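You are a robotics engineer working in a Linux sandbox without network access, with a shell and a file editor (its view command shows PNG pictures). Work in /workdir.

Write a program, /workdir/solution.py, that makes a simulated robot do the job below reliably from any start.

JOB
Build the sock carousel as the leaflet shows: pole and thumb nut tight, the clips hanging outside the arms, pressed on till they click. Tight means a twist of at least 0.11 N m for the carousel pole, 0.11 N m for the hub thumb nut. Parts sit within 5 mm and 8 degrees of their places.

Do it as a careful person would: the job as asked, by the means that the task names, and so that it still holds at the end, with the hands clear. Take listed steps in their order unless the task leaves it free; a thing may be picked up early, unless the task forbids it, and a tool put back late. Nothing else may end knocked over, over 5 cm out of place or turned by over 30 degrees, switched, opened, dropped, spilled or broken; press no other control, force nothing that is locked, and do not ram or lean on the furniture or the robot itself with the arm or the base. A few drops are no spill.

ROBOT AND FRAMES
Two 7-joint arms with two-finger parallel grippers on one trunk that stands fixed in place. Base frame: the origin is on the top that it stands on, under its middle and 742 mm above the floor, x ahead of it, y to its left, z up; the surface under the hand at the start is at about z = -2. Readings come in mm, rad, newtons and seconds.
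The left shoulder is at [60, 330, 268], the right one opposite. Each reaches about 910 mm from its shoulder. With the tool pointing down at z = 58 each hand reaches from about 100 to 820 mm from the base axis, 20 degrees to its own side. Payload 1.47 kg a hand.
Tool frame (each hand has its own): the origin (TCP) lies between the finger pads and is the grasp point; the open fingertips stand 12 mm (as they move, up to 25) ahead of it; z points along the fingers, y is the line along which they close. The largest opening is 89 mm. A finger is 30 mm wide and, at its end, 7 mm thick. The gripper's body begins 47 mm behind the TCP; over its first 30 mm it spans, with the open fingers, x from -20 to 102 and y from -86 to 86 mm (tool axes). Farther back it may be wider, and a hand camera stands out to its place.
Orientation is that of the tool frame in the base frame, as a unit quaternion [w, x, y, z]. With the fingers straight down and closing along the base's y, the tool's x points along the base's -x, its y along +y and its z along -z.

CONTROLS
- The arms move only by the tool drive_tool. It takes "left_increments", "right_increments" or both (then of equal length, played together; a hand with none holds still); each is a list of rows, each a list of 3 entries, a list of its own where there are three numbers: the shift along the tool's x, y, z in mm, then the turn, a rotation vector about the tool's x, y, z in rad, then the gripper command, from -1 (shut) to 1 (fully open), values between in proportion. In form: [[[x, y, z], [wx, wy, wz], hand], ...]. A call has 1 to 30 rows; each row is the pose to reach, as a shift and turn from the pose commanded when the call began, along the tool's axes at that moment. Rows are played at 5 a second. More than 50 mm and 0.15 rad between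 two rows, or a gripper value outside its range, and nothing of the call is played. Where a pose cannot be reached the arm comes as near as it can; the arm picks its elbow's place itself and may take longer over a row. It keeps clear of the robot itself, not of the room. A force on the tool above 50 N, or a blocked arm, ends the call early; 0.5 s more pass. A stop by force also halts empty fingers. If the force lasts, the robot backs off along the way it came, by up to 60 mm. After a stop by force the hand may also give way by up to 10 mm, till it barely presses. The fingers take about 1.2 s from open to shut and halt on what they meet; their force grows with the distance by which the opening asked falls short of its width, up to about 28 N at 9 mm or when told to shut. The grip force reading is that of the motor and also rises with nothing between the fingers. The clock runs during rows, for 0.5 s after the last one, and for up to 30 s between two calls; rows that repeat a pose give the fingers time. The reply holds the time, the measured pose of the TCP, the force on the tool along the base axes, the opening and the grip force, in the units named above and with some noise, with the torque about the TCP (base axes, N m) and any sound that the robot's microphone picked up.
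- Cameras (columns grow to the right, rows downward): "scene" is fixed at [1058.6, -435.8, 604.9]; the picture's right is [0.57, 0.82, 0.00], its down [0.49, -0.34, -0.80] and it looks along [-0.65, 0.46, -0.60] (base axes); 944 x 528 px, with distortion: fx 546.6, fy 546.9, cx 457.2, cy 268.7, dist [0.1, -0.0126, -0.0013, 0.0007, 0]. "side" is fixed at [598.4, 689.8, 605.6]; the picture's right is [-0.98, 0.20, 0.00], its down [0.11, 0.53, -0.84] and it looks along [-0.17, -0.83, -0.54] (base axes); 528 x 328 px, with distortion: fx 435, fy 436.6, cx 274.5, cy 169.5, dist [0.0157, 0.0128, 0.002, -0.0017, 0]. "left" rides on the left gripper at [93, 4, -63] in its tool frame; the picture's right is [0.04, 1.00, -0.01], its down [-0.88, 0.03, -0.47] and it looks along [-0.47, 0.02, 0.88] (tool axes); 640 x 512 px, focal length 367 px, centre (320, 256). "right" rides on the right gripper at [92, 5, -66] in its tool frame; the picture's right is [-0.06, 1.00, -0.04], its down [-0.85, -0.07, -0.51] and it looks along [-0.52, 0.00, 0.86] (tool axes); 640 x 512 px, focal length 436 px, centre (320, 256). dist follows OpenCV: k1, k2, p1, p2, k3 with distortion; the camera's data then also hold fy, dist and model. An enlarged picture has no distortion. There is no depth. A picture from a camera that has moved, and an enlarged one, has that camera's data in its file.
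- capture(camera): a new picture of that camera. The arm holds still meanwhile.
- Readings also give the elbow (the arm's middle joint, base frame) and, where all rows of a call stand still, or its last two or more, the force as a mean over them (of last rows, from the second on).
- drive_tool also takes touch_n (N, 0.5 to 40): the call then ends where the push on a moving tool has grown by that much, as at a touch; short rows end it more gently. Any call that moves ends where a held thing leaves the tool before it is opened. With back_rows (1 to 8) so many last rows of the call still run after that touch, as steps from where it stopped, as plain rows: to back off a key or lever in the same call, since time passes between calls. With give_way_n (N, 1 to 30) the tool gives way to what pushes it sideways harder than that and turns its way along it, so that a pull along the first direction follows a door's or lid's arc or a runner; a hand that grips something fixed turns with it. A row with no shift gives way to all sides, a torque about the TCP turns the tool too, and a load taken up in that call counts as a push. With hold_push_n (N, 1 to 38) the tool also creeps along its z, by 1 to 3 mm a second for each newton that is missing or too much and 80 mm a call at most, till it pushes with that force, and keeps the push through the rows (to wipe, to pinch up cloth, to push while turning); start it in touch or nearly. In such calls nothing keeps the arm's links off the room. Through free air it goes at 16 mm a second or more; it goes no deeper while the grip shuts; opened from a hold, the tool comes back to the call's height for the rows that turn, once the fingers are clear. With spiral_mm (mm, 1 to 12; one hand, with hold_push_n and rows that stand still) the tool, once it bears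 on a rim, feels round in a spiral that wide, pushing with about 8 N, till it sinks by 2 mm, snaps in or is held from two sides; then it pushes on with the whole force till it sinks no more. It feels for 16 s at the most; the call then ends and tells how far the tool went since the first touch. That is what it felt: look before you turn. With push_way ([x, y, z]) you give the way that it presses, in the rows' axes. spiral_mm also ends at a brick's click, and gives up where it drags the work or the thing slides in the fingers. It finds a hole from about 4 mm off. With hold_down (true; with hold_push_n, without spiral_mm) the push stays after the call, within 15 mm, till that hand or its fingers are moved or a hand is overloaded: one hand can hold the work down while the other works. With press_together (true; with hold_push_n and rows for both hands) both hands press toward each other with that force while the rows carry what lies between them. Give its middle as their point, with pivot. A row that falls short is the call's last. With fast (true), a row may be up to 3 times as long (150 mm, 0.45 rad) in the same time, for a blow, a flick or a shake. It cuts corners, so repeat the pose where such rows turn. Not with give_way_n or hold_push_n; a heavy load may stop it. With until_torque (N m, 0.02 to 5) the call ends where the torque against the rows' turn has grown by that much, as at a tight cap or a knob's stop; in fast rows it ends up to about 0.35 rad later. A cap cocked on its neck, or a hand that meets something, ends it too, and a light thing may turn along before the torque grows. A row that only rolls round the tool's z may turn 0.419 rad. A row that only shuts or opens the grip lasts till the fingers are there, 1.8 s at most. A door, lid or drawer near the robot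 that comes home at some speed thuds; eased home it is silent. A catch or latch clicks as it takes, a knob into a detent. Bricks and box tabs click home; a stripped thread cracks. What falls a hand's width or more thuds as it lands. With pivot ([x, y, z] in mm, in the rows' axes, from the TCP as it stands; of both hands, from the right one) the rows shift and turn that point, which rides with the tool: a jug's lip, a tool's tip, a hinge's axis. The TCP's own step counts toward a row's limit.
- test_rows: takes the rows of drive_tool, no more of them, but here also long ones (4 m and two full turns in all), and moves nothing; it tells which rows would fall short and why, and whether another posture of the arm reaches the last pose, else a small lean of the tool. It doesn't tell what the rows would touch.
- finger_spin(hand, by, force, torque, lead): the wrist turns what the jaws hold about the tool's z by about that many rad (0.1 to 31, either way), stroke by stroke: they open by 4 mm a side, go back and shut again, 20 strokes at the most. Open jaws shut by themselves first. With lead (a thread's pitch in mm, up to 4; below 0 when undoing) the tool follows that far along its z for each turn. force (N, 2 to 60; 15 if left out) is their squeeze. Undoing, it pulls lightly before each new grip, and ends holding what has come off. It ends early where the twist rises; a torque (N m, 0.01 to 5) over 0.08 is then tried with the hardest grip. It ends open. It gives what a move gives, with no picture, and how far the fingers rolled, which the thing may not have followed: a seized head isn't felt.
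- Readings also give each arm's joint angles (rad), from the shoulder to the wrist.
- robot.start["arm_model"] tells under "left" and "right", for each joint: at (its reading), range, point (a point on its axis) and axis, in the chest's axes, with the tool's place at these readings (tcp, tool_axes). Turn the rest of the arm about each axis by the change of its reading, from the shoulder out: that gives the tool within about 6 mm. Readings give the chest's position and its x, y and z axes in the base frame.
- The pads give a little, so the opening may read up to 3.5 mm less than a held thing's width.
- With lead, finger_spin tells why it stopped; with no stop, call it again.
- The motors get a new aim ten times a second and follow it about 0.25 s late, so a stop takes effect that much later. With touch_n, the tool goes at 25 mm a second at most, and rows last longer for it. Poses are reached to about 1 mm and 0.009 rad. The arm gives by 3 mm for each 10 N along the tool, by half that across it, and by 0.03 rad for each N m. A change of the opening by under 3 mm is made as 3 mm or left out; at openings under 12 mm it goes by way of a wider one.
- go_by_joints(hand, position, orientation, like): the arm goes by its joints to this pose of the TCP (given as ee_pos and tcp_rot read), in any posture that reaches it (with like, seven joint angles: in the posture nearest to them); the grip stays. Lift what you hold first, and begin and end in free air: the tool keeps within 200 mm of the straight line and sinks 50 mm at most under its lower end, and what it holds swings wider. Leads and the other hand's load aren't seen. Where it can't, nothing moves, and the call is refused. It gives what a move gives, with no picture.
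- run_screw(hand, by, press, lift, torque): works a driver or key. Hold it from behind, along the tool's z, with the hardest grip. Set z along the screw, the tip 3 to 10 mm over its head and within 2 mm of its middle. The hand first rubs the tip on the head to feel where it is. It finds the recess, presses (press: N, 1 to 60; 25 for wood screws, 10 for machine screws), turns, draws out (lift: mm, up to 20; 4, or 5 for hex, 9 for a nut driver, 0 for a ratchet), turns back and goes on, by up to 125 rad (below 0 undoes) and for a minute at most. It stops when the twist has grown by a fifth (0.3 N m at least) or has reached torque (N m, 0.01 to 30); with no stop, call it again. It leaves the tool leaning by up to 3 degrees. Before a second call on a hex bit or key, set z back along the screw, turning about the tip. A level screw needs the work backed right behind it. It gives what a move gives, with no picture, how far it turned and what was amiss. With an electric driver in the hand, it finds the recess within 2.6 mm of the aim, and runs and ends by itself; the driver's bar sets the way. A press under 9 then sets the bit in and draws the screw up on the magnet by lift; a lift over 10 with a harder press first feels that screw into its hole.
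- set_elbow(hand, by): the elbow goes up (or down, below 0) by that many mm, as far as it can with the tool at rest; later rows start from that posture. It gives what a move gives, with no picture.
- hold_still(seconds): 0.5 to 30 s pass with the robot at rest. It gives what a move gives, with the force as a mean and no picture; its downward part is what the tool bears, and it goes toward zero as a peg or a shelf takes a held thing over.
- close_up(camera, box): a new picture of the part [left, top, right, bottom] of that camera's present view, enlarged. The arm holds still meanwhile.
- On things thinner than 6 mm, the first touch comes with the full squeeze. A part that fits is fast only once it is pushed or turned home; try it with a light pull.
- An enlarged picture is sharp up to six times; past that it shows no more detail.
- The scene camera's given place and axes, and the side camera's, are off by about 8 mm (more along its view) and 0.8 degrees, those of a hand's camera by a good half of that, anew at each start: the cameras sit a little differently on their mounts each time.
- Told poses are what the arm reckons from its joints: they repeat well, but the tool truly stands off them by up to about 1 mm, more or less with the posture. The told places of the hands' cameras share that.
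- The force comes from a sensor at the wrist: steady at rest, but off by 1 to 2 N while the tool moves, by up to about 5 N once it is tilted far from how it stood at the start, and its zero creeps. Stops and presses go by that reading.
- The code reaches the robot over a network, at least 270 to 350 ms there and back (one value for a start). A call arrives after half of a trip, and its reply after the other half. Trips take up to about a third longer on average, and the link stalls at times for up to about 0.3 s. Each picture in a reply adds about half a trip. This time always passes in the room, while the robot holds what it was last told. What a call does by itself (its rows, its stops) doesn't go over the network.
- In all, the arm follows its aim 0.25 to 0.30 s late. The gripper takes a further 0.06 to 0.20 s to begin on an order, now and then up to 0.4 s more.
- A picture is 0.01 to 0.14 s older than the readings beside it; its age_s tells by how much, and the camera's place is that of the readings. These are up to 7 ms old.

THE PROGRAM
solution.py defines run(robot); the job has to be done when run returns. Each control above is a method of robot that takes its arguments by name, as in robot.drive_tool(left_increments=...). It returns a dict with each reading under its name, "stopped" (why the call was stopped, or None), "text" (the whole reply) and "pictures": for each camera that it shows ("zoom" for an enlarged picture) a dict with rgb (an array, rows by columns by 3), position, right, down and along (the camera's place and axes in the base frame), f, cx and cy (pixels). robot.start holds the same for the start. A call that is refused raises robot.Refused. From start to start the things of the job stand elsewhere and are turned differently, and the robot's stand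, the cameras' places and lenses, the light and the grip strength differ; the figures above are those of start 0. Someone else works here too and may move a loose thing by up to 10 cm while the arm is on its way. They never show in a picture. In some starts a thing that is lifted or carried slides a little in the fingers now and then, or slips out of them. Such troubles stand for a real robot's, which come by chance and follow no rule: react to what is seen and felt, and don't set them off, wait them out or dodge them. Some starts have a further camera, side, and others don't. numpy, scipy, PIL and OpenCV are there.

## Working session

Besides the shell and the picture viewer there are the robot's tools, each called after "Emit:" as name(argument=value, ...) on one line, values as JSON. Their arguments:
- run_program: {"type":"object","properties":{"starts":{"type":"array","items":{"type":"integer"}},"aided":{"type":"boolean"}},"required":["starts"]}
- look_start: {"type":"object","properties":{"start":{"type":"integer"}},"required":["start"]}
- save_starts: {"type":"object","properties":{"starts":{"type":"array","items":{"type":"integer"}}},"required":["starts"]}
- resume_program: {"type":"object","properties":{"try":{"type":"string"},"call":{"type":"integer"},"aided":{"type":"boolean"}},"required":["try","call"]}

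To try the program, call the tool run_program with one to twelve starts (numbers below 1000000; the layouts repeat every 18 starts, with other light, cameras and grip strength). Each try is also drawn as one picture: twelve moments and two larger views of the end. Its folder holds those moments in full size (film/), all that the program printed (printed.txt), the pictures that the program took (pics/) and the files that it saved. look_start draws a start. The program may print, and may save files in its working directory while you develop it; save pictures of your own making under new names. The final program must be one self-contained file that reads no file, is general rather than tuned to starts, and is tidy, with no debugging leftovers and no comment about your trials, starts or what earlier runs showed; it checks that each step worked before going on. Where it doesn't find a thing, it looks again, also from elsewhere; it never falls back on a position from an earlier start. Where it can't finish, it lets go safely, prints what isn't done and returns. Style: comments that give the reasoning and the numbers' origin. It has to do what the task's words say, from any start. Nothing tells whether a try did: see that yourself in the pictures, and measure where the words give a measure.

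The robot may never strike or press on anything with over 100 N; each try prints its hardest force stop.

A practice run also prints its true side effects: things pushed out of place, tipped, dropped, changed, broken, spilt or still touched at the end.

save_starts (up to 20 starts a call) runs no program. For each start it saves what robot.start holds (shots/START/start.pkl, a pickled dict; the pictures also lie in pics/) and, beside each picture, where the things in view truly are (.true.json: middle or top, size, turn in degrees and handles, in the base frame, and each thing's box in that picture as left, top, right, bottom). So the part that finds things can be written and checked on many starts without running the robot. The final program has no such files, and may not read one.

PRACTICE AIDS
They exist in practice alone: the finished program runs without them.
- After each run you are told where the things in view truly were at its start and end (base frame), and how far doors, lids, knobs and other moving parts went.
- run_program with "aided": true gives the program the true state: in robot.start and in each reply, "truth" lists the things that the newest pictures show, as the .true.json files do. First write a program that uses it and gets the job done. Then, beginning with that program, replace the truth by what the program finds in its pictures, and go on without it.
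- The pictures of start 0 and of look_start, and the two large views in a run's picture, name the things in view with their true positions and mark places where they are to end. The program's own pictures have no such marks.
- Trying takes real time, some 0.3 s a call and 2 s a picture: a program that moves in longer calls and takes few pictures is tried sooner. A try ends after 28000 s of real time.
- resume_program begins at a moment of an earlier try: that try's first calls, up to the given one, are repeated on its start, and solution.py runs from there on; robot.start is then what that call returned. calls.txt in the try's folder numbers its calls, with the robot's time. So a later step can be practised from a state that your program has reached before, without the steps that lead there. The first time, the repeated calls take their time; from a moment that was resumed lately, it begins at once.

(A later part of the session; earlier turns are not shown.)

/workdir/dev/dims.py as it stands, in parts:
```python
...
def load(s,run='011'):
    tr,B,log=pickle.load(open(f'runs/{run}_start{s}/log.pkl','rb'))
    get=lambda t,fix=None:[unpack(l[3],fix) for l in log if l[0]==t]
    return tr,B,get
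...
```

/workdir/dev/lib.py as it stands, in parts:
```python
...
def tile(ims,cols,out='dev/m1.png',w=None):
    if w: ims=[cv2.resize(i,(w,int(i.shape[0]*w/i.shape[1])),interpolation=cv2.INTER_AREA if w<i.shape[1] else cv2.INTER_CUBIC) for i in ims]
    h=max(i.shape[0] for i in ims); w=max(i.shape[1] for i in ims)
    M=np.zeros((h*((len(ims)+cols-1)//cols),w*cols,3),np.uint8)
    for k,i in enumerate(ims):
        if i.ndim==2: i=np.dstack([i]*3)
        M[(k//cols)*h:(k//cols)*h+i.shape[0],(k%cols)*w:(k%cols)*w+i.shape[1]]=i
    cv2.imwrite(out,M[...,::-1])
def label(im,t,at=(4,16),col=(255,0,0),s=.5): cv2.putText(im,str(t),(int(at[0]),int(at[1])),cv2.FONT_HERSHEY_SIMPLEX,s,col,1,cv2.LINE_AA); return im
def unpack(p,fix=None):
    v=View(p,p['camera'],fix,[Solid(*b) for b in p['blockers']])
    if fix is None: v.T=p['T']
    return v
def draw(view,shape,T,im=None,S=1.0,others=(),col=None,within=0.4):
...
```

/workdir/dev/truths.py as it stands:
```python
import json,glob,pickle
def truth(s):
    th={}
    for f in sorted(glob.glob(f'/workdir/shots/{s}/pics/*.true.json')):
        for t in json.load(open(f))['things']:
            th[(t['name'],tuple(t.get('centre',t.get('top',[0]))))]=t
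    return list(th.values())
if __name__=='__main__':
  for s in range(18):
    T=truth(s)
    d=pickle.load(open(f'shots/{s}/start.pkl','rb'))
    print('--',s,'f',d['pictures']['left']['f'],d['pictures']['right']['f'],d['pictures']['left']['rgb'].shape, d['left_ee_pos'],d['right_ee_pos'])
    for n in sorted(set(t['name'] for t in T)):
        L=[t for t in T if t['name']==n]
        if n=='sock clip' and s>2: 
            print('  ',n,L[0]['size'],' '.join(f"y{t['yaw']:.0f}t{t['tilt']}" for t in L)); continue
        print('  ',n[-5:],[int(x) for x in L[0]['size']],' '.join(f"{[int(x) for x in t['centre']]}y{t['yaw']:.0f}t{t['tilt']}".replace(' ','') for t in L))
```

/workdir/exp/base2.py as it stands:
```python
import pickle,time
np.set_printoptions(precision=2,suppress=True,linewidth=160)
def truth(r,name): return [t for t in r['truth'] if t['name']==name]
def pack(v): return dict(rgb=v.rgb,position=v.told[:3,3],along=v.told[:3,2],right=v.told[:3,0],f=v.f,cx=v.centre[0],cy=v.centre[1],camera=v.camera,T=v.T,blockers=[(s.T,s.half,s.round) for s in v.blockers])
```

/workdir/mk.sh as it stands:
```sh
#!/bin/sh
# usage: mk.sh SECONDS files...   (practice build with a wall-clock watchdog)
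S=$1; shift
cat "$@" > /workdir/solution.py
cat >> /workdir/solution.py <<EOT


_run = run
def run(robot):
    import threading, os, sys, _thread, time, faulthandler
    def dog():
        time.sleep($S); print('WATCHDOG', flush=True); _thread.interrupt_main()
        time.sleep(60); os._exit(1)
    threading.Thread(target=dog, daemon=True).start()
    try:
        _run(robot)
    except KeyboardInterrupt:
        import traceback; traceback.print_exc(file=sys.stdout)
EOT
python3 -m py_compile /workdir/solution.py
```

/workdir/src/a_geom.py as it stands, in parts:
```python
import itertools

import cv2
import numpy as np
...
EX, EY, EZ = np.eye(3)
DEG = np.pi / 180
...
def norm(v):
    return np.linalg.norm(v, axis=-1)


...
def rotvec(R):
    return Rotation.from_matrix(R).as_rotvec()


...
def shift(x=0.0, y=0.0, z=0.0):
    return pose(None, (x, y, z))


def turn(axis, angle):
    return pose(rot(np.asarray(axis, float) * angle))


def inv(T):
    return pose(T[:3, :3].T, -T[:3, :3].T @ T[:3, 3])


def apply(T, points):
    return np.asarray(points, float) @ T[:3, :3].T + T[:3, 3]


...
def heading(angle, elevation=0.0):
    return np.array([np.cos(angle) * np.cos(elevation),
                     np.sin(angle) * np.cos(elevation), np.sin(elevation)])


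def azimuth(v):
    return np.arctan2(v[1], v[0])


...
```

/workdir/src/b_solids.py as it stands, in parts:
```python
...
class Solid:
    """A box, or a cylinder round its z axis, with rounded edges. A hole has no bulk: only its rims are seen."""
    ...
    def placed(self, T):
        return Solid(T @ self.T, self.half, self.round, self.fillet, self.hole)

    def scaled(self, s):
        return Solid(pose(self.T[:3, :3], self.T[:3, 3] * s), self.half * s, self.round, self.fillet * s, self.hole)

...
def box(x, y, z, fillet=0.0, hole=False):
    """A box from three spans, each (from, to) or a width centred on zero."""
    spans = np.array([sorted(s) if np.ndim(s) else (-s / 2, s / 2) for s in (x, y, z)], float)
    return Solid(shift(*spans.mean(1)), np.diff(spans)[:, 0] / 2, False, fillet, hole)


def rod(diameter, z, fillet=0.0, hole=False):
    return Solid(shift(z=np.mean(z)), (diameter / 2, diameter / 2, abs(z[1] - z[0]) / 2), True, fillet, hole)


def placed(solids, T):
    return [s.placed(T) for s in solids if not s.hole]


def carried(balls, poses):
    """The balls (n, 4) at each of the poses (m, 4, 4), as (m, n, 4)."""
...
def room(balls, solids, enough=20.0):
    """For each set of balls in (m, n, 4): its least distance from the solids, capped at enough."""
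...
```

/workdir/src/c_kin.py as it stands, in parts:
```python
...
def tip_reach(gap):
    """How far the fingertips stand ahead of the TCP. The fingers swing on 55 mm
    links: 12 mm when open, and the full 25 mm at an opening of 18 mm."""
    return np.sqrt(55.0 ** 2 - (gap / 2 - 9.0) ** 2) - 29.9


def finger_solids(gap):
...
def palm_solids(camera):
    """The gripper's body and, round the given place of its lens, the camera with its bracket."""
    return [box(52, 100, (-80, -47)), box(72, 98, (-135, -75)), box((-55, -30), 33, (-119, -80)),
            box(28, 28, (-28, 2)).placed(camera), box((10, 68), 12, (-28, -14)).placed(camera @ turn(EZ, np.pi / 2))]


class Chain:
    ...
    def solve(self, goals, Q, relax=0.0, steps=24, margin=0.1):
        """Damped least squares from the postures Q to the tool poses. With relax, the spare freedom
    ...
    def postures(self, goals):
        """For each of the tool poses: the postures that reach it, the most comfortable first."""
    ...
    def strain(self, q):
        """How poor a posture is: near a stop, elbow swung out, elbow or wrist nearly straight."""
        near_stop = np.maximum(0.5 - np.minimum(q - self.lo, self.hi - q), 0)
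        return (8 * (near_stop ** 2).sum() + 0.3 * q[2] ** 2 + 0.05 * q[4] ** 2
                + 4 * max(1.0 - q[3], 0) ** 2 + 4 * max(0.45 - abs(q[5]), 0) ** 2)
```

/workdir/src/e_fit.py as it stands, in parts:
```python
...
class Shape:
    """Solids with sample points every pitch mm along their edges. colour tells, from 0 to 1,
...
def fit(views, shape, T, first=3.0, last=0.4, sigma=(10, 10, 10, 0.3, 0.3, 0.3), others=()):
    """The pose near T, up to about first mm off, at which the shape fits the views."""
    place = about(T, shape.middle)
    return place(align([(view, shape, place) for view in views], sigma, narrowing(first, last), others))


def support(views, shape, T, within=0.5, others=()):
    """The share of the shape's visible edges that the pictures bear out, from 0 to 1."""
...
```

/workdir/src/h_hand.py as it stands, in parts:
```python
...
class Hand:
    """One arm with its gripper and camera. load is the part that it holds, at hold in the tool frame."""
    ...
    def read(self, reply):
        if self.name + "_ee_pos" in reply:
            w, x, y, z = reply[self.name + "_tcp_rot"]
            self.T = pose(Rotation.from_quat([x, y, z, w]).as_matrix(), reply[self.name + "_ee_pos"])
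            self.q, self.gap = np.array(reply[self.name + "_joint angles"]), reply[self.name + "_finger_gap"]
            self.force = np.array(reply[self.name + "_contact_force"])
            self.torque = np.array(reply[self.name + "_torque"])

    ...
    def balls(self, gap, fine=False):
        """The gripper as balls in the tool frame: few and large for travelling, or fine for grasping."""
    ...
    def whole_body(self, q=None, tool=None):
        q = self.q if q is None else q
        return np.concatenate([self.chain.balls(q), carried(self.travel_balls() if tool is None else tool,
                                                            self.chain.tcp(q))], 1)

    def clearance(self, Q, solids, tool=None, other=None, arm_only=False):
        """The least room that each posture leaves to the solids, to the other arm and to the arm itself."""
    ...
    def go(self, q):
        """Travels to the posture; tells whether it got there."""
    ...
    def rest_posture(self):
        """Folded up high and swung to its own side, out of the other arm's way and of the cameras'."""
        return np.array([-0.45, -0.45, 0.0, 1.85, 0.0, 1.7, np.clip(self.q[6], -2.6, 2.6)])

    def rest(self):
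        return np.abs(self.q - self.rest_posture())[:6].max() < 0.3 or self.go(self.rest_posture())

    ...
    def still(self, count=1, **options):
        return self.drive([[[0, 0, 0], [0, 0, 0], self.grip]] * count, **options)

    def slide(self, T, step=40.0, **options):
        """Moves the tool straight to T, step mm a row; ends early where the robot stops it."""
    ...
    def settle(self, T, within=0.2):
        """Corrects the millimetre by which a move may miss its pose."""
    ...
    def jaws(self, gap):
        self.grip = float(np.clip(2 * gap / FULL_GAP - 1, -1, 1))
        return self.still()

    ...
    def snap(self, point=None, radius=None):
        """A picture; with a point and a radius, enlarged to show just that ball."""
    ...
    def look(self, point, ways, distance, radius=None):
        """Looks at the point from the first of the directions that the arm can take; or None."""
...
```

View /workdir/dev/m1.png

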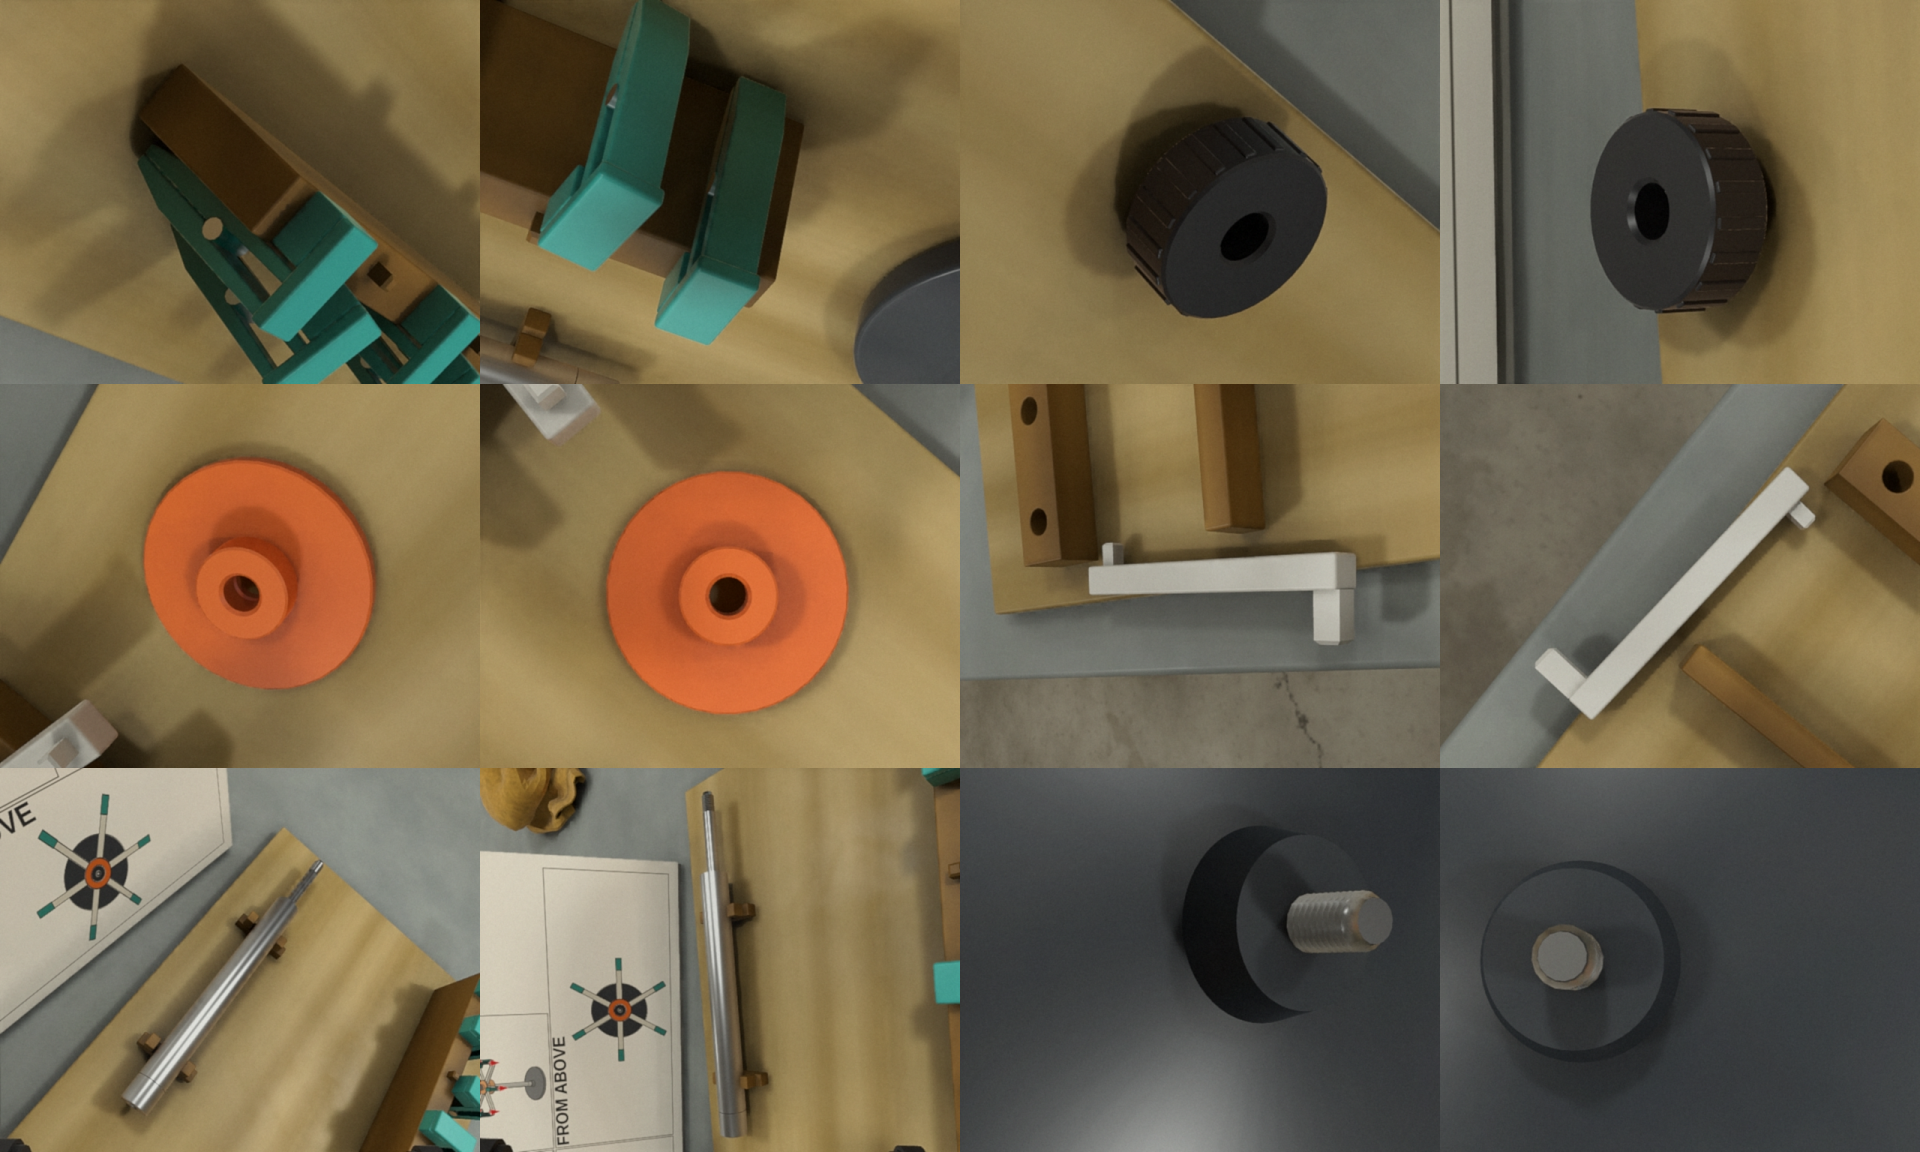

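```bash
cd /workdir && cat > src/f_parts.py <<'E'
# --------------------------------------------------------------------------
# The parts. Sizes are measured from close pictures of a full-size kit; each
# kit has one scale for all of them, which is measured anew at the start.
# --------------------------------------------------------------------------

def ramp(x, low, high):
    return np.clip((x - low) / (high - low), 0, 1)


def teal(rgb):
    r, g, b = np.moveaxis(rgb + 6.0, -1, 0)
    return ramp(g / r, 1.2, 1.5) * ramp(b / g, 0.5, 0.65) * ramp(b / g, 1.3, 1.15)


def orange(rgb):
    r, g, b = np.moveaxis(rgb + 6.0, -1, 0)
    return ramp(r / g, 1.55, 1.85)


def pale(rgb):
    return ramp((rgb.min(-1) + 6.0) / (rgb.max(-1) + 6.0), 0.55, 0.75) * ramp(rgb.mean(-1), 30, 220)


def dark(rgb):
    return ramp(rgb.max(-1), 130, 70) * ramp((rgb.min(-1) + 12.0) / (rgb.max(-1) + 12.0), 0.4, 0.65)


class Kind:
    """A kind of part, in its own frame: z is up when it is fitted, and the origin is where it seats.
    round_ says that its turn about z does not matter. Each of the pinches is a box between two
    faces that the pads may close on, along the box's y."""

    def __init__(self, name, scale, solids, colour, pinches, round_=False, unseen=(), pitch=2.0):
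        self.name, self.round = name, round_
        self.shape = Shape([s.scaled(scale) for s in solids], pitch, colour)
        self.solids = self.shape.bulk + [s.scaled(scale) for s in unseen]
        self.balls = np.vstack([Solid(s.T, np.maximum(s.half, 4), s.round).balls(10) for s in self.solids])
        rows = sorted((row for pinch, cost in pinches for row in self.grasps_on(pinch.scaled(scale), cost)),
                      key=lambda row: row[2])
        spins = [turn(EZ, angle) for angle in np.arange(0, 360 if round_ else 1, 22.5) * DEG]
        self.grasps = np.array([spin @ row[0] for row in rows for spin in spins])
        self.widths, self.costs = (np.repeat([row[k] for row in rows], len(spins)) for k in (1, 2))

    def grasps_on(self, pinch, cost):
        """Rows of (tool pose, width, cost). Good grasps have much of the pads on the part,
        come from above, and lie near the line along which the part is pushed home."""
        width, half = 2 * pinch.half[1], pinch.half
        tip = tip_reach(width)
        face = np.array(list(itertools.product(np.linspace(-1, 1, 21), [0], np.linspace(-1, 1, 21)))) * half
        gripper = np.vstack([s.balls(12) for s in finger_solids(width + 2) + palm_solids(shift(z=-500))])
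        sites = [np.linspace(-1, 1, int(h / 9) + 1) * (h - 12) if h > 20 else [0] for h in half[::2]]
        rows = []
        for x, z, angle, depth, aside, flip in itertools.product(
                *sites, np.arange(0, 181 if self.round else 360, 15) * DEG, (2, 3.5, 6, 10, 16), (0, -9, 9), (0, np.pi)):
            tool = shift(x, 0, z) @ turn(EY, angle + np.pi) @ shift(aside, 0, depth - tip) @ turn(EZ, flip)
            p = apply(inv(tool), face)
            touching = face[(np.abs(p[:, 0]) < 14) & (p[:, 2] < tip - 1) & (p[:, 2] > tip - 34)]
            if len(touching) and min(np.ptp(touching[:, ::2], axis=0) / np.minimum(2 * half[::2], 12)) > 0.55:
                tool, touching = pinch.T @ tool, apply(pinch.T, touching)
                lever, spread = norm(touching.mean(0)[:2]), norm(touching - touching.mean(0)).mean()
                area = len(touching) / len(face) * 4 * half[0] * half[2]
                slant = np.arccos(np.clip(-tool[2, 2], -1, 1))
                rows.append((tool, width, cost + lever / 60 + 1.5 / spread + 3 / np.sqrt(area) + 0.4 * slant
                             + 0.01 * abs(aside) + 0.005 * depth))
        free = room(carried(gripper, [row[0] for row in rows]), self.solids, 2) > 0
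        return [row for row, ok in zip(rows, free) if ok]


def hub_solids():
    sockets = [box((13.85, 22.15), 8.3, (5, 20), hole=True).placed(turn(EZ, k * np.pi / 3)) for k in range(6)]
    return [rod(56, (0, 20)), rod(8.4, (0, 20), hole=True), *sockets]


def base_solids():
    return [rod(136, (0, 10.75), 2.3), rod(28, (15.7, 15.8)), rod(24, (24.8, 25.8)), rod(8, (25, 38.9)),
            rod(6, (39.4, 39.9))]


def make_kinds(scale):
    return {kind.name: kind for kind in (
        Kind("pole", scale, [rod(18, (0, 168), 0.5), rod(7.8, (167, 223), 0.7)], None,
             [(box(4, 18, (30, 167)), 0)], round_=True, pitch=3.0),
        Kind("hub", scale, hub_solids(), orange, [(box(4, 56, (0, 20)), 0)], round_=True),
        Kind("arm", scale, [box((-4, 95), 12, (0, 10), 1.1), box(8, 8, (-15, 1), 0.3),
                            box((85.5, 90.5), 5, (9, 17), 0.3)], pale,
             [(box((4, 94), 12, (0, 10)), 0), (box((10, 82), 10, 12).placed(shift(z=5) @ turn(EX, np.pi / 2)), 0)]),
        Kind("cover", scale, [rod(56, (0, 3.45), 0.8), rod(22, (2.5, 11.2), 0.5), rod(8.4, (0, 11.2), hole=True)],
             orange, [(box(4, 22, (3.5, 11.2)), 0), (box(4, 56, (0, 3.45)), 0)], round_=True),
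        Kind("nut", scale, [rod(30, (4.3, 15), 0.8), rod(20, (0, 5.3), 0.3), rod(9, (0, 15), hole=True)],
             dark, [(box(4, 30, (4.3, 15)), 0)], round_=True),
        Kind("clip", scale, [box((-7, 23), 14, (8.3, 13), 0.8), box(14, 14, (0, 9.3), 0.5),
                             box((9.4, 13.1), 12.2, (-30, 9.3), 0.4), box((18.4, 22.2), 12.2, (-30, 9.3), 0.4)], teal,
             [(box(14, 30, (0, 13)).placed(shift(8) @ turn(EZ, np.pi / 2)), 0), (box((-7, 15), 14, (0, 13)), 0.2)],
             unseen=[box((11, 21), 12, (-44, -30))]))}


class Part:
    """One part: loose, in a hand, or fitted to the carousel."""

    def __init__(self, kind, T):
        self.kind, self.T, self.state = kind, T, "loose"

    @property
    def middle(self):
        return apply(self.T, self.kind.shape.middle)

    def solids(self):
        return placed(self.kind.solids, self.T)


E
cat > src/g_scene.py <<'E'
# --------------------------------------------------------------------------
# What stands where.
# --------------------------------------------------------------------------

def board_solids():
    """The work board round the base's centre, x toward the pole: the board, the arms' two rails,
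    the clips' rail, and the pole's two rests."""
    solids = [box((-352, 360), (-110.5, 149.5), (-10, 0)), box((-311.5, -289.5), (-96, 133), (0, 18)),
              box((-223, -213), (-96, 133), (0, 18)), box((107, 336), (-48.5, -32.7), (0, 46))]
    for x in (149, 257):
        solids += placed([box(8, 40, (0, 8)), box(8, (9.5, 15.5), (0, 18.5)), box(8, (-15.5, -9.5), (0, 18.5))],
                         shift(x, 111))
    return solids


def leaflet_solid():
    """The leaflet's plate, from the middle of its lower edge, leaning toward +y."""
    return box(423, (0, 303), (-1.5, 0)).placed(turn(EX, 61.5 * DEG))


class Scene:
    def __init__(self):
        self.scale, self.kinds, self.base = 1.0, None, None
        self.fixtures, self.parts = [], []

    def furnish(self, leaflet):
        self.table = self.base[2, 3] - 10 * self.scale
        board = board_solids() + [rod(136, (0, 12)), rod(70, (0, 15)), rod(27, (0, 26)), rod(8, (0, 40))]
        self.fixtures = [box(4000, 4000, (self.table - 200, self.table)), rod(120, (-50, 1200)),
                         *placed([s.scaled(self.scale) for s in board], self.base),
                         *placed([leaflet_solid(), box(423, (0, 150), (0, 3))], leaflet)]

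    def solids(self, without=()):
        return self.fixtures + [s for part in self.parts if part.state != "held" and part not in without
                                for s in part.solids()]

    def loose(self, name):
        return [part for part in self.parts if part.kind.name == name and part.state == "loose"]


E
python3 - <<'E'
import sys; sys.path.insert(0,'dev')
from dims import *
t=time.time(); K=make_kinds(.95); print(time.time()-t)
for k in K.values():
    print(k.name,len(k.grasps),len(k.balls),k.costs[[0,-1]])
    for i in range(0,(16 if k.round else 1)*6,(16 if k.round else 1)*2): print('   ',k.grasps[i][:3,3],k.grasps[i][:3,2],k.widths[i],k.costs[i])
tr,B,get=load(16); fix,sc,TB=pickle.load(open('dev/base16.pkl','rb')); TB[:3,:3]/=sc
print(sc,TB, azimuth(TB[:3,0])/DEG, fix)
V=get('leaf',fix); sh=Shape([leaflet_solid()],8)
best=[]
for x in (-50,0,50,100):
  for y in (190,240):
    for a in (-25,-10,5):
        T=fit(V,sh,TB@shift(x,y,-9.5)@turn(EZ,a*DEG),25,2,sigma=[50,50,3,1e-3,1e-3,.2]); best.append((support(V,sh,T,2),T))
s,T=max(best,key=lambda b:b[0]); print(s,T[:3,3],azimuth(T[:3,0])/DEG)
E
```

```text
2.2299931049346924
pole 33440 22 [0.67 2.11]
    [ 7.55  0.   68.74] [-0.5   0.   -0.87] 17.099999999999998 0.6659997053712016
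    [  7.55   0.   114.23] [-0.5   0.   -0.87] 17.099999999999998 0.6659997053712017
    [  7.55   0.   129.4 ] [-0.5   0.   -0.87] 17.099999999999998 0.6725114124084787
hub 6240 16 [0.71 2.3 ]
    [-0.    0.   21.71] [ 0.  0. -1.] 53.199999999999996 0.7140787838630205
    [-0.    0.   15.71] [ 0.  0. -1.] 53.199999999999996 0.7220019317244427
    [ 9.    0.   21.71] [ 0.  0. -1.] 53.199999999999996 0.8040787838630205
arm 4890 30 [0.67 3.36]
    [15.8   0.   23.75] [ 0.  0. -1.] 11.399999999999999 0.6736054965967623
    [15.8   0.   19.75] [ 0.  0. -1.] 11.399999999999999 0.6936054965967623
    [15.8   0.   26.25] [ 0.  0. -1.] 11.399999999999999 0.6939130655107941
cover 6496 97 [1.41 3.45]
    [-0.    0.   28.56] [ 0.  0. -1.] 20.9 1.4080864298436064
    [ 9.    0.   28.56] [ 0.  0. -1.] 20.9 1.4980864298436065
    [-9.    0.   28.56] [ 0.  0. -1.] 20.9 1.4980864298436065
nut 6048 25 [1.04 2.62]
    [-0.    0.   24.02] [ 0.  0. -1.] 28.5 1.036237532537893
    [-0.    0.   28.02] [ 0.  0. -1.] 28.5 1.0488035595955691
    [-0.    0.   18.02] [ 0.  0. -1.] 28.5 1.066237532537893
clip 1440 42 [0.7  2.29]
    [ 7.6  -0.   21.02] [ 0.  0. -1.] 28.5 0.7020366781809034
    [ 7.6  -0.   25.02] [ 0.  0. -1.] 28.5 0.707504886513981
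    [ 3.8   0.   25.22] [ 0.  0. -1.] 13.299999999999999 0.7163806642628331
0.9415408745455277 [[   1.      0.05   -0.02  527.58]
 [  -0.05    1.      0.01 -251.73]
 [   0.02   -0.01    1.      4.77]
 [   0.      0.      0.      1.  ]] -2.906316233613128 [[ 1.   -0.   -0.   -0.57]
 [ 0.    1.   -0.01 -2.38]
 [ 0.    0.01  1.    5.48]
 [ 0.    0.    0.    1.  ]]
0.7292490446737834 [595.71 -61.25  -4.72] -0.4719266342189302
```

```bash
cd /workdir && python3 - <<'E'
import re
p='src/f_parts.py'; s=open(p).read()
s=s.replace('''        spins = [turn(EZ, angle) for angle in np.arange(0, 360 if round_ else 1, 22.5) * DEG]
        self.grasps = np.array([spin @ row[0] for row in rows for spin in spins])
        self.widths, self.costs = (np.repeat([row[k] for row in rows], len(spins)) for k in (1, 2))
''','''        self.grasps = [Grasp(*row) for row in rows]

    def twins(self, T):
        """The poses that are as good as T."""
        return [T @ turn(EZ, angle) for angle in np.arange(0, 360 if self.round else 1, 22.5) * DEG]
''')
s=s.replace('''class Kind:''','''Grasp = namedtuple("Grasp", "T width cost")


class Kind:''')
open(p,'w').write(s)
p='src/a_geom.py'; s=open(p).read()
s=s.replace("import itertools\n","import itertools\nfrom collections import namedtuple\n")
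open(p,'w').write(s)
E
cat > src/i_grasp.py <<'E'
# --------------------------------------------------------------------------
# Choosing grasps.
# --------------------------------------------------------------------------

PLAY = 9.0      # the jaws stand this much wider than a part when they come and go
BACK = 40.0     # and they come and go straight along the fingers for this far

Station = namedtuple("Station", "cost hand grasp tool q target")


def stations(hand, grasps, poses, solids, lift, play=PLAY):
    """For each grasp: the best way for the hand to hold a part that is at one of the poses, or None.
    The open fingers must come and go freely, and the arm must be able to raise the part by lift."""
    best = [None] * len(grasps)
    if not grasps:
        return best
    tools = (np.array(poses)[None] @ np.array([g.T for g in grasps])[:, None]).reshape(-1, 4, 4)
    gaps = np.repeat([g.width + play for g in grasps], len(poses))
    # The wrist lies 247 mm behind the TCP and reaches 720 mm from the shoulder at the most.
    index = np.flatnonzero(norm(tools[:, :3, 3] - 247 * tools[:, :3, 2] - hand.chain.shoulder) < 720)
    free = np.full(len(tools), 6.0)
    for back, fine in ((0, False), (0, True), (BACK / 3, True), (BACK, True)):
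        for gap in np.unique(gaps[index]):
            some = index[gaps[index] == gap]
            balls = hand.balls(gap, True)[::1 if fine else 9]
            free[some] = np.minimum(free[some], room(carried(balls, tools[some] @ shift(z=-back)), solids, 6))
        index = index[free[index] > 1.0]
    ways = [(k, q) for k, some in zip(index, hand.chain.postures(tools[index]) if len(index) else ()) for q in some]
    if not ways:
        return best
    index, Q = (np.array(column) for column in zip(*ways))
    parked = hand.other.whole_body(hand.other.rest_posture())
    good = hand.clearance(Q, solids, hand.balls(40), parked, arm_only=True) > 12
    for away in (tools[index] @ shift(z=-BACK), shift(z=lift) @ tools[index]):
        beside, reached = hand.chain.solve(away, Q)
        good &= reached & (np.abs(beside - Q).max(1) < 0.7)
        good &= hand.clearance(beside, solids, hand.balls(40), parked, arm_only=True) > 12
    for k, q in zip(index[good], Q[good]):
        row, target = divmod(k, len(poses))
        cost = 0.6 / free[k] + hand.chain.strain(q)
        if best[row] is None or cost < best[row].cost:
            best[row] = Station(cost, hand, grasps[row], tools[k], q, target)
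    return best


def direct(hand, part, goals, solids, lift, play=PLAY):
    """The best grasp with which one hand can take the part and set it at one of the goals; or None."""
    kind, found = part.kind, []
    size = 12 if kind.round else 60
    for first in range(0, len(kind.grasps), size):
        batch = kind.grasps[first:first + size]
        # Even the easiest two stations add about 0.4 to a grasp's own cost.
        if found and (batch[0].cost + 0.4 > min(found)[0] or len(found) > 60):
            break
        picks = [s for s in stations(hand, batch, kind.twins(part.T), solids, 50, play) if s]
        for pick, put in zip(picks, stations(hand, [s.grasp for s in picks], goals, solids, lift)):
            if put:
                found.append((pick.grasp.cost + pick.cost + put.cost, len(found), pick))
    return min(found)[2] if found else None


E
cat > exp/base3.py <<'E'
def say(tag,h,r):
    t=r['text']; extra=[l for l in t.split('\n') if not any(l.startswith(k) for k in ('left_','right_','chest','t:','truth')) and len(l)<400 and l.strip()]
    print(tag,'z',h.T[:3,3],'F',h.force,'M',h.torque,'gap',h.gap,'|',r['stopped'],extra)
def setup(robot,FIX=None):
    sc=Scene(); sc.scale=0.9415; sc.kinds=make_kinds(sc.scale)
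    sc.base=shift(527.6,-251.7,5.2)@turn(EZ,6*DEG); sc.furnish(shift(595.7,-61.2,-4.5))
    R=Hand(robot,'right',sc); L=Hand(robot,'left',sc); R.other=L; L.other=R
    R.fix=FIX16
    return sc,R,L
def parts_from_truth(sc,tr):
    names={'arm hub':'hub','hub cover':'cover','carousel arm':'arm','carousel pole':'pole','hub thumb nut':'nut','sock clip':'clip'}
    for t in tr:
        k=sc.kinds[names[t['name']]]
        sc.parts.append(Part(k,shift(*t['centre'])@turn(EZ,t['yaw']*DEG)@turn(EX,(t['tilt']>60)*np.pi/2)@shift(*-k.shape.middle)))
LOG=[]
def measure(h,shape,T,specs,sigma=(10,10,10,.3,.3,.3),rad=None,tag=''):
    V=[h.look(apply(T,shape.middle),[heading(a*DEG,e*DEG)],d,rad or shape.size/2+6) for a,e,d in specs]; V=[v for v in V if v]
    T=fit(V,shape,T,3,.35,sigma); print('meas',tag,len(V),T[:3,3],T[:3,2],'%.2f'%support(V,shape,T))
    for v in V: LOG.append((tag,h.T,T,pack(v)))
    return T
def take(h,part,st):
    sc=h.scene
    h.jaws(st.grasp.width+PLAY)
    (q,),_=h.chain.solve(st.tool@shift(z=-BACK),[st.q])
    assert h.go(q)
    h.settle(st.tool@shift(z=-20)); r=h.slide(st.tool,10,touch_n=6); h.settle(st.tool)
    say('shut',h,h.jaws(0)); h.load=part; part.state='held'; h.hold=inv(h.T)@part.T
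    say('lift',h,h.slide(shift(z=50)@h.T,15))
def inhand(h,tag,point=None,rad=None):
    sh=h.load.kind.shape; T=h.T@h.hold
    v=h.snap(apply(T,sh.middle if point is None else point),rad or sh.size/2+6); T2=fit([v],sh,T,2,.35,(1,1,1,.03,.03,.03)); D=inv(T)@T2
    print('inhand',D[:3,3],rotvec(D[:3,:3])/DEG,'%.2f'%support([v],sh,T2)); LOG.append((tag,h.T,T2,pack(v)))
    return inv(h.T)@T2
def hover(h,goals,lift):
    sc=h.scene
    st,=stations(h,[Grasp(inv(h.hold),h.gap,0)],goals,sc.solids(),lift+30)
    (q,),_=h.chain.solve(shift(z=lift+30)@st.tool,[st.q]); assert h.go(q)
    h.settle(shift(z=lift)@st.tool); return goals[st.target]
def let_go(h):
    p=h.load; p.T=h.T@h.hold; p.state='fitted'; h.load=None
    say('open',h,h.jaws(h.gap+PLAY+1)); h.slide(h.T@shift(z=-BACK),15)
E
python3 - <<'E'
import pickle,numpy as np
fix,sc,TB=pickle.load(open('/workdir/dev/base16.pkl','rb'))
open('/workdir/exp/base3.py','a').write('FIX16=np.array(%r)\n'%fix.tolist())
E
cat > exp/e5.py <<'E'
def run(robot):
  try:
    sc,R,L=setup(robot); parts_from_truth(sc,robot.start['truth']); s=sc.scale
    L.rest()
    bs=Shape([x.scaled(s) for x in base_solids()],2.0)
    sc.base=measure(R,bs,sc.base,[(180,55,200),(280,55,200),(60,60,200)],(3,3,3,1e-4,1e-4,1e-4),70,'base')
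    pole=sc.loose('pole')[0]
    pole.T=measure(R,pole.kind.shape,pole.T,[(180,60,260),(270,45,260)],(10,10,10,.3,.3,1e-4),tag='pole')
    seat=sc.base@shift(z=25.8*s); goals=pole.kind.twins(seat)
    t=time.process_time(); st=direct(R,pole,goals,sc.solids([pole]),50); print('plan',time.process_time()-t,st.grasp,st.tool[:3,2],st.q)
    take(R,pole,st); inhand(R,'polein')
    g=hover(R,goals,22); R.hold=inhand(R,'polehover'); R.settle(shift(z=18)@g@inv(R.hold))
    LOG.append(('poleend',R.T,R.T@R.hold,pack(R.snap(seat[:3,3]+[0,0,15],30))))
    def H(): return (R.T@R.hold)[2,3]-seat[2,3]
    say('rest',R,R.still(2))
    say('touch',R,R.slide(shift(z=-18)@R.T,1.5,touch_n=3)); print('height',H())
    say('spiral',R,R.still(3,hold_push_n=8,spiral_mm=3,push_way=(-R.T[2,:3]).tolist())); print('height',H())
    LOG.append(('poleend',R.T,R.T@R.hold,pack(R.snap(seat[:3,3]+[0,0,15],30))))
    let_go(R); robot.hold_still(seconds=1); LOG.append(('after',R.T,pole.T,pack(R.snap())))
    robot.capture(camera='scene')
  finally:
    pickle.dump(LOG,open('log.pkl','wb'))
E
./mk.sh 600 src/*_*.py exp/base2.py exp/base3.py exp/e5.py
```

```text
(no output)
```

Emit:
run_program(starts=[16], aided=true)

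```text
start 16: the program ran to its end; ended at 87 s after 47 calls; force stops 0; side effects: none; picture: runs/012_start16/film.png
truly, at the start (base frame, mm): arm hub middle [395.0, -293.0, 15.0], turned -82.0 degrees; hub cover middle [391.0, -178.0, 12.0], turned 99.0 degrees; carousel arm middle [320.0, -380.0, 12.0], turned -178.0 degrees; carousel arm middle [136.0, -153.0, 1.0], turned -80.0 degrees; carousel arm middle [234.0, -87.0, 5.0], turned 84.0 degrees; carousel arm middle [285.0, -241.0, 24.0], turned -174.0 degrees; carousel arm middle [289.0, -210.0, 24.0], turned 178.0 degrees; carousel arm middle [302.0, -171.0, 24.0], turned -7.0 degrees; carousel pole middle [728.0, -128.0, 22.0], turned 96.0 degrees; hub thumb nut middle [504.0, -132.0, 13.0], turned -76.0 degrees; sock clip middle [654.0, -284.0, 35.0], turned -84.0 degrees; sock clip middle [683.0, -293.0, 34.0], turned -94.0 degrees; sock clip middle [725.0, -276.0, 35.0], turned -84.0 degrees; sock clip middle [758.0, -283.0, 34.0], turned -88.0 degrees; sock clip middle [796.0, -269.0, 35.0], turned -84.0 degrees; sock clip middle [831.0, -265.0, 35.0], turned -84.0 degrees
truly, at the end (base frame, mm): arm hub middle [395.0, -293.0, 15.0], turned -82.0 degrees; hub cover middle [391.0, -178.0, 12.0], turned 99.0 degrees; carousel arm middle [320.0, -380.0, 12.0], turned -178.0 degrees; carousel arm middle [136.0, -153.0, 1.0], turned -80.0 degrees; carousel arm middle [234.0, -87.0, 5.0], turned 84.0 degrees; carousel arm middle [285.0, -241.0, 24.0], turned -174.0 degrees; carousel arm middle [289.0, -210.0, 24.0], turned 178.0 degrees; carousel arm middle [302.0, -171.0, 24.0], turned -7.0 degrees; carousel pole middle [520.0, -248.0, 139.0], turned 125.0 degrees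; hub thumb nut middle [504.0, -132.0, 13.0], turned -76.0 degrees; sock clip middle [654.0, -284.0, 35.0], turned -84.0 degrees; sock clip middle [683.0, -293.0, 34.0], turned -94.0 degrees; sock clip middle [725.0, -276.0, 35.0], turned -84.0 degrees; sock clip middle [758.0, -283.0, 34.0], turned -88.0 degrees; sock clip middle [796.0, -269.0, 35.0], turned -84.0 degrees; sock clip middle [831.0, -265.0, 35.0], turned -84.0 degrees
meas base 3 [ 528.03 -252.75    6.06] [-0.  0.  1.] 0.72
meas pole 2 [ 625.   -138.93   21.32] [ 0.99  0.11 -0.01] 0.73
plan 0.1413168060000003 Grasp(T=array([[-0.  ,  0.  , -1.  , 21.6 ],
       [ 0.  ,  1.  ,  0.  ,  0.  ],
       [ 1.  ,  0.  , -0.  , 85.24],
       [ 0.  ,  0.  ,  0.  ,  1.  ]]), width=np.float64(16.947), cost=np.float64(1.1123620785076413)) [-0.01 -0.   -1.  ] [0.3  0.96 0.   1.13 0.   1.06 0.19]
shut z [ 709.1 -129.3   42.3] F [ 0.1 -0.3  0.2] M [ 0.06 -0.03  0.  ] gap 16.9 | None ["right joints allow a turn about the tool's z of: [3.142, -3.491]"]
lift z [ 709.3 -129.6   92.3] F [-0.3 -0.5 -1.4] M [ 0.06 -0.02  0.01] gap 16.9 | None ["right joints allow a turn about the tool's z of: [3.142, -3.491]"]
inhand [ 0.87 -0.7   0.5 ] [-0.91 -0.13 -0.01] 0.81
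inhand [ 0.47 -0.45  0.13] [-0.56 -0.06 -0.01] 0.81
rest z [ 538.4 -271.4  132.9] F [ 2.2 -0.5 -1.1] M [-0.02  0.01  0.27] gap 16.9 | None ["right joints allow a turn about the tool's z of: [5.585, -1.571]"]
touch z [ 538.5 -271.7  129.2] F [ 2.5 -0.7  0.2] M [-0.04 -0.01  0.29] gap 16.9 | stopped in row 5 (right hand): the force on the tool changed by as much as was asked; the commanded pose now lies on the row's line, as far along as the tool got ["right joints allow a turn about the tool's z of: [5.585, -1.396]", "stopped in row 5 (right hand): the force on the tool changed by as much as was asked; the commanded pose now lies on the row's line, as far along as the tool got"]
height 14.24739228756247
spiral z [ 529.4 -265.7  120.1] F [8.4 2.  3.4] M [0.01 0.03 0.17] gap 16.9 | None ["right joints allow a turn about the tool's z of: [5.76, -0.524]", 'the right tool went since the first touch: [-7.6, 4.6, -0.1]']
height 5.197680511797266
open z [ 529.6 -265.5  119.9] F [ 2.3 -0.6 -0.3] M [0.03 0.03 0.28] gap 26.6 | None ["right joints allow a turn about the tool's z of: [5.76, -0.524]"]
```

```bash
cd /workdir && cat > dev/showlog.py <<'E'
from lib import *
log=pickle.load(open(sys.argv[1]+'/log.pkl','rb')); K=make_kinds(.9415); ims=[]
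want=sys.argv[2].split(',') if len(sys.argv)>2 else None
for tag,T,P,p in log:
    if want and not any(tag.startswith(w) for w in want): continue
    v=unpack(p); k=[k for k in K if tag.startswith(k)]
    sh=K[k[0]].shape if k else Shape([x.scaled(.9415) for x in base_solids()],2.0) if tag.startswith('base') else None
    ims.append(label(draw(v,sh,P) if sh else v.rgb.copy(),tag))
tile(ims,4,w=480)
E
python3 dev/showlog.py runs/012_start16
```

```text
(no output)
```

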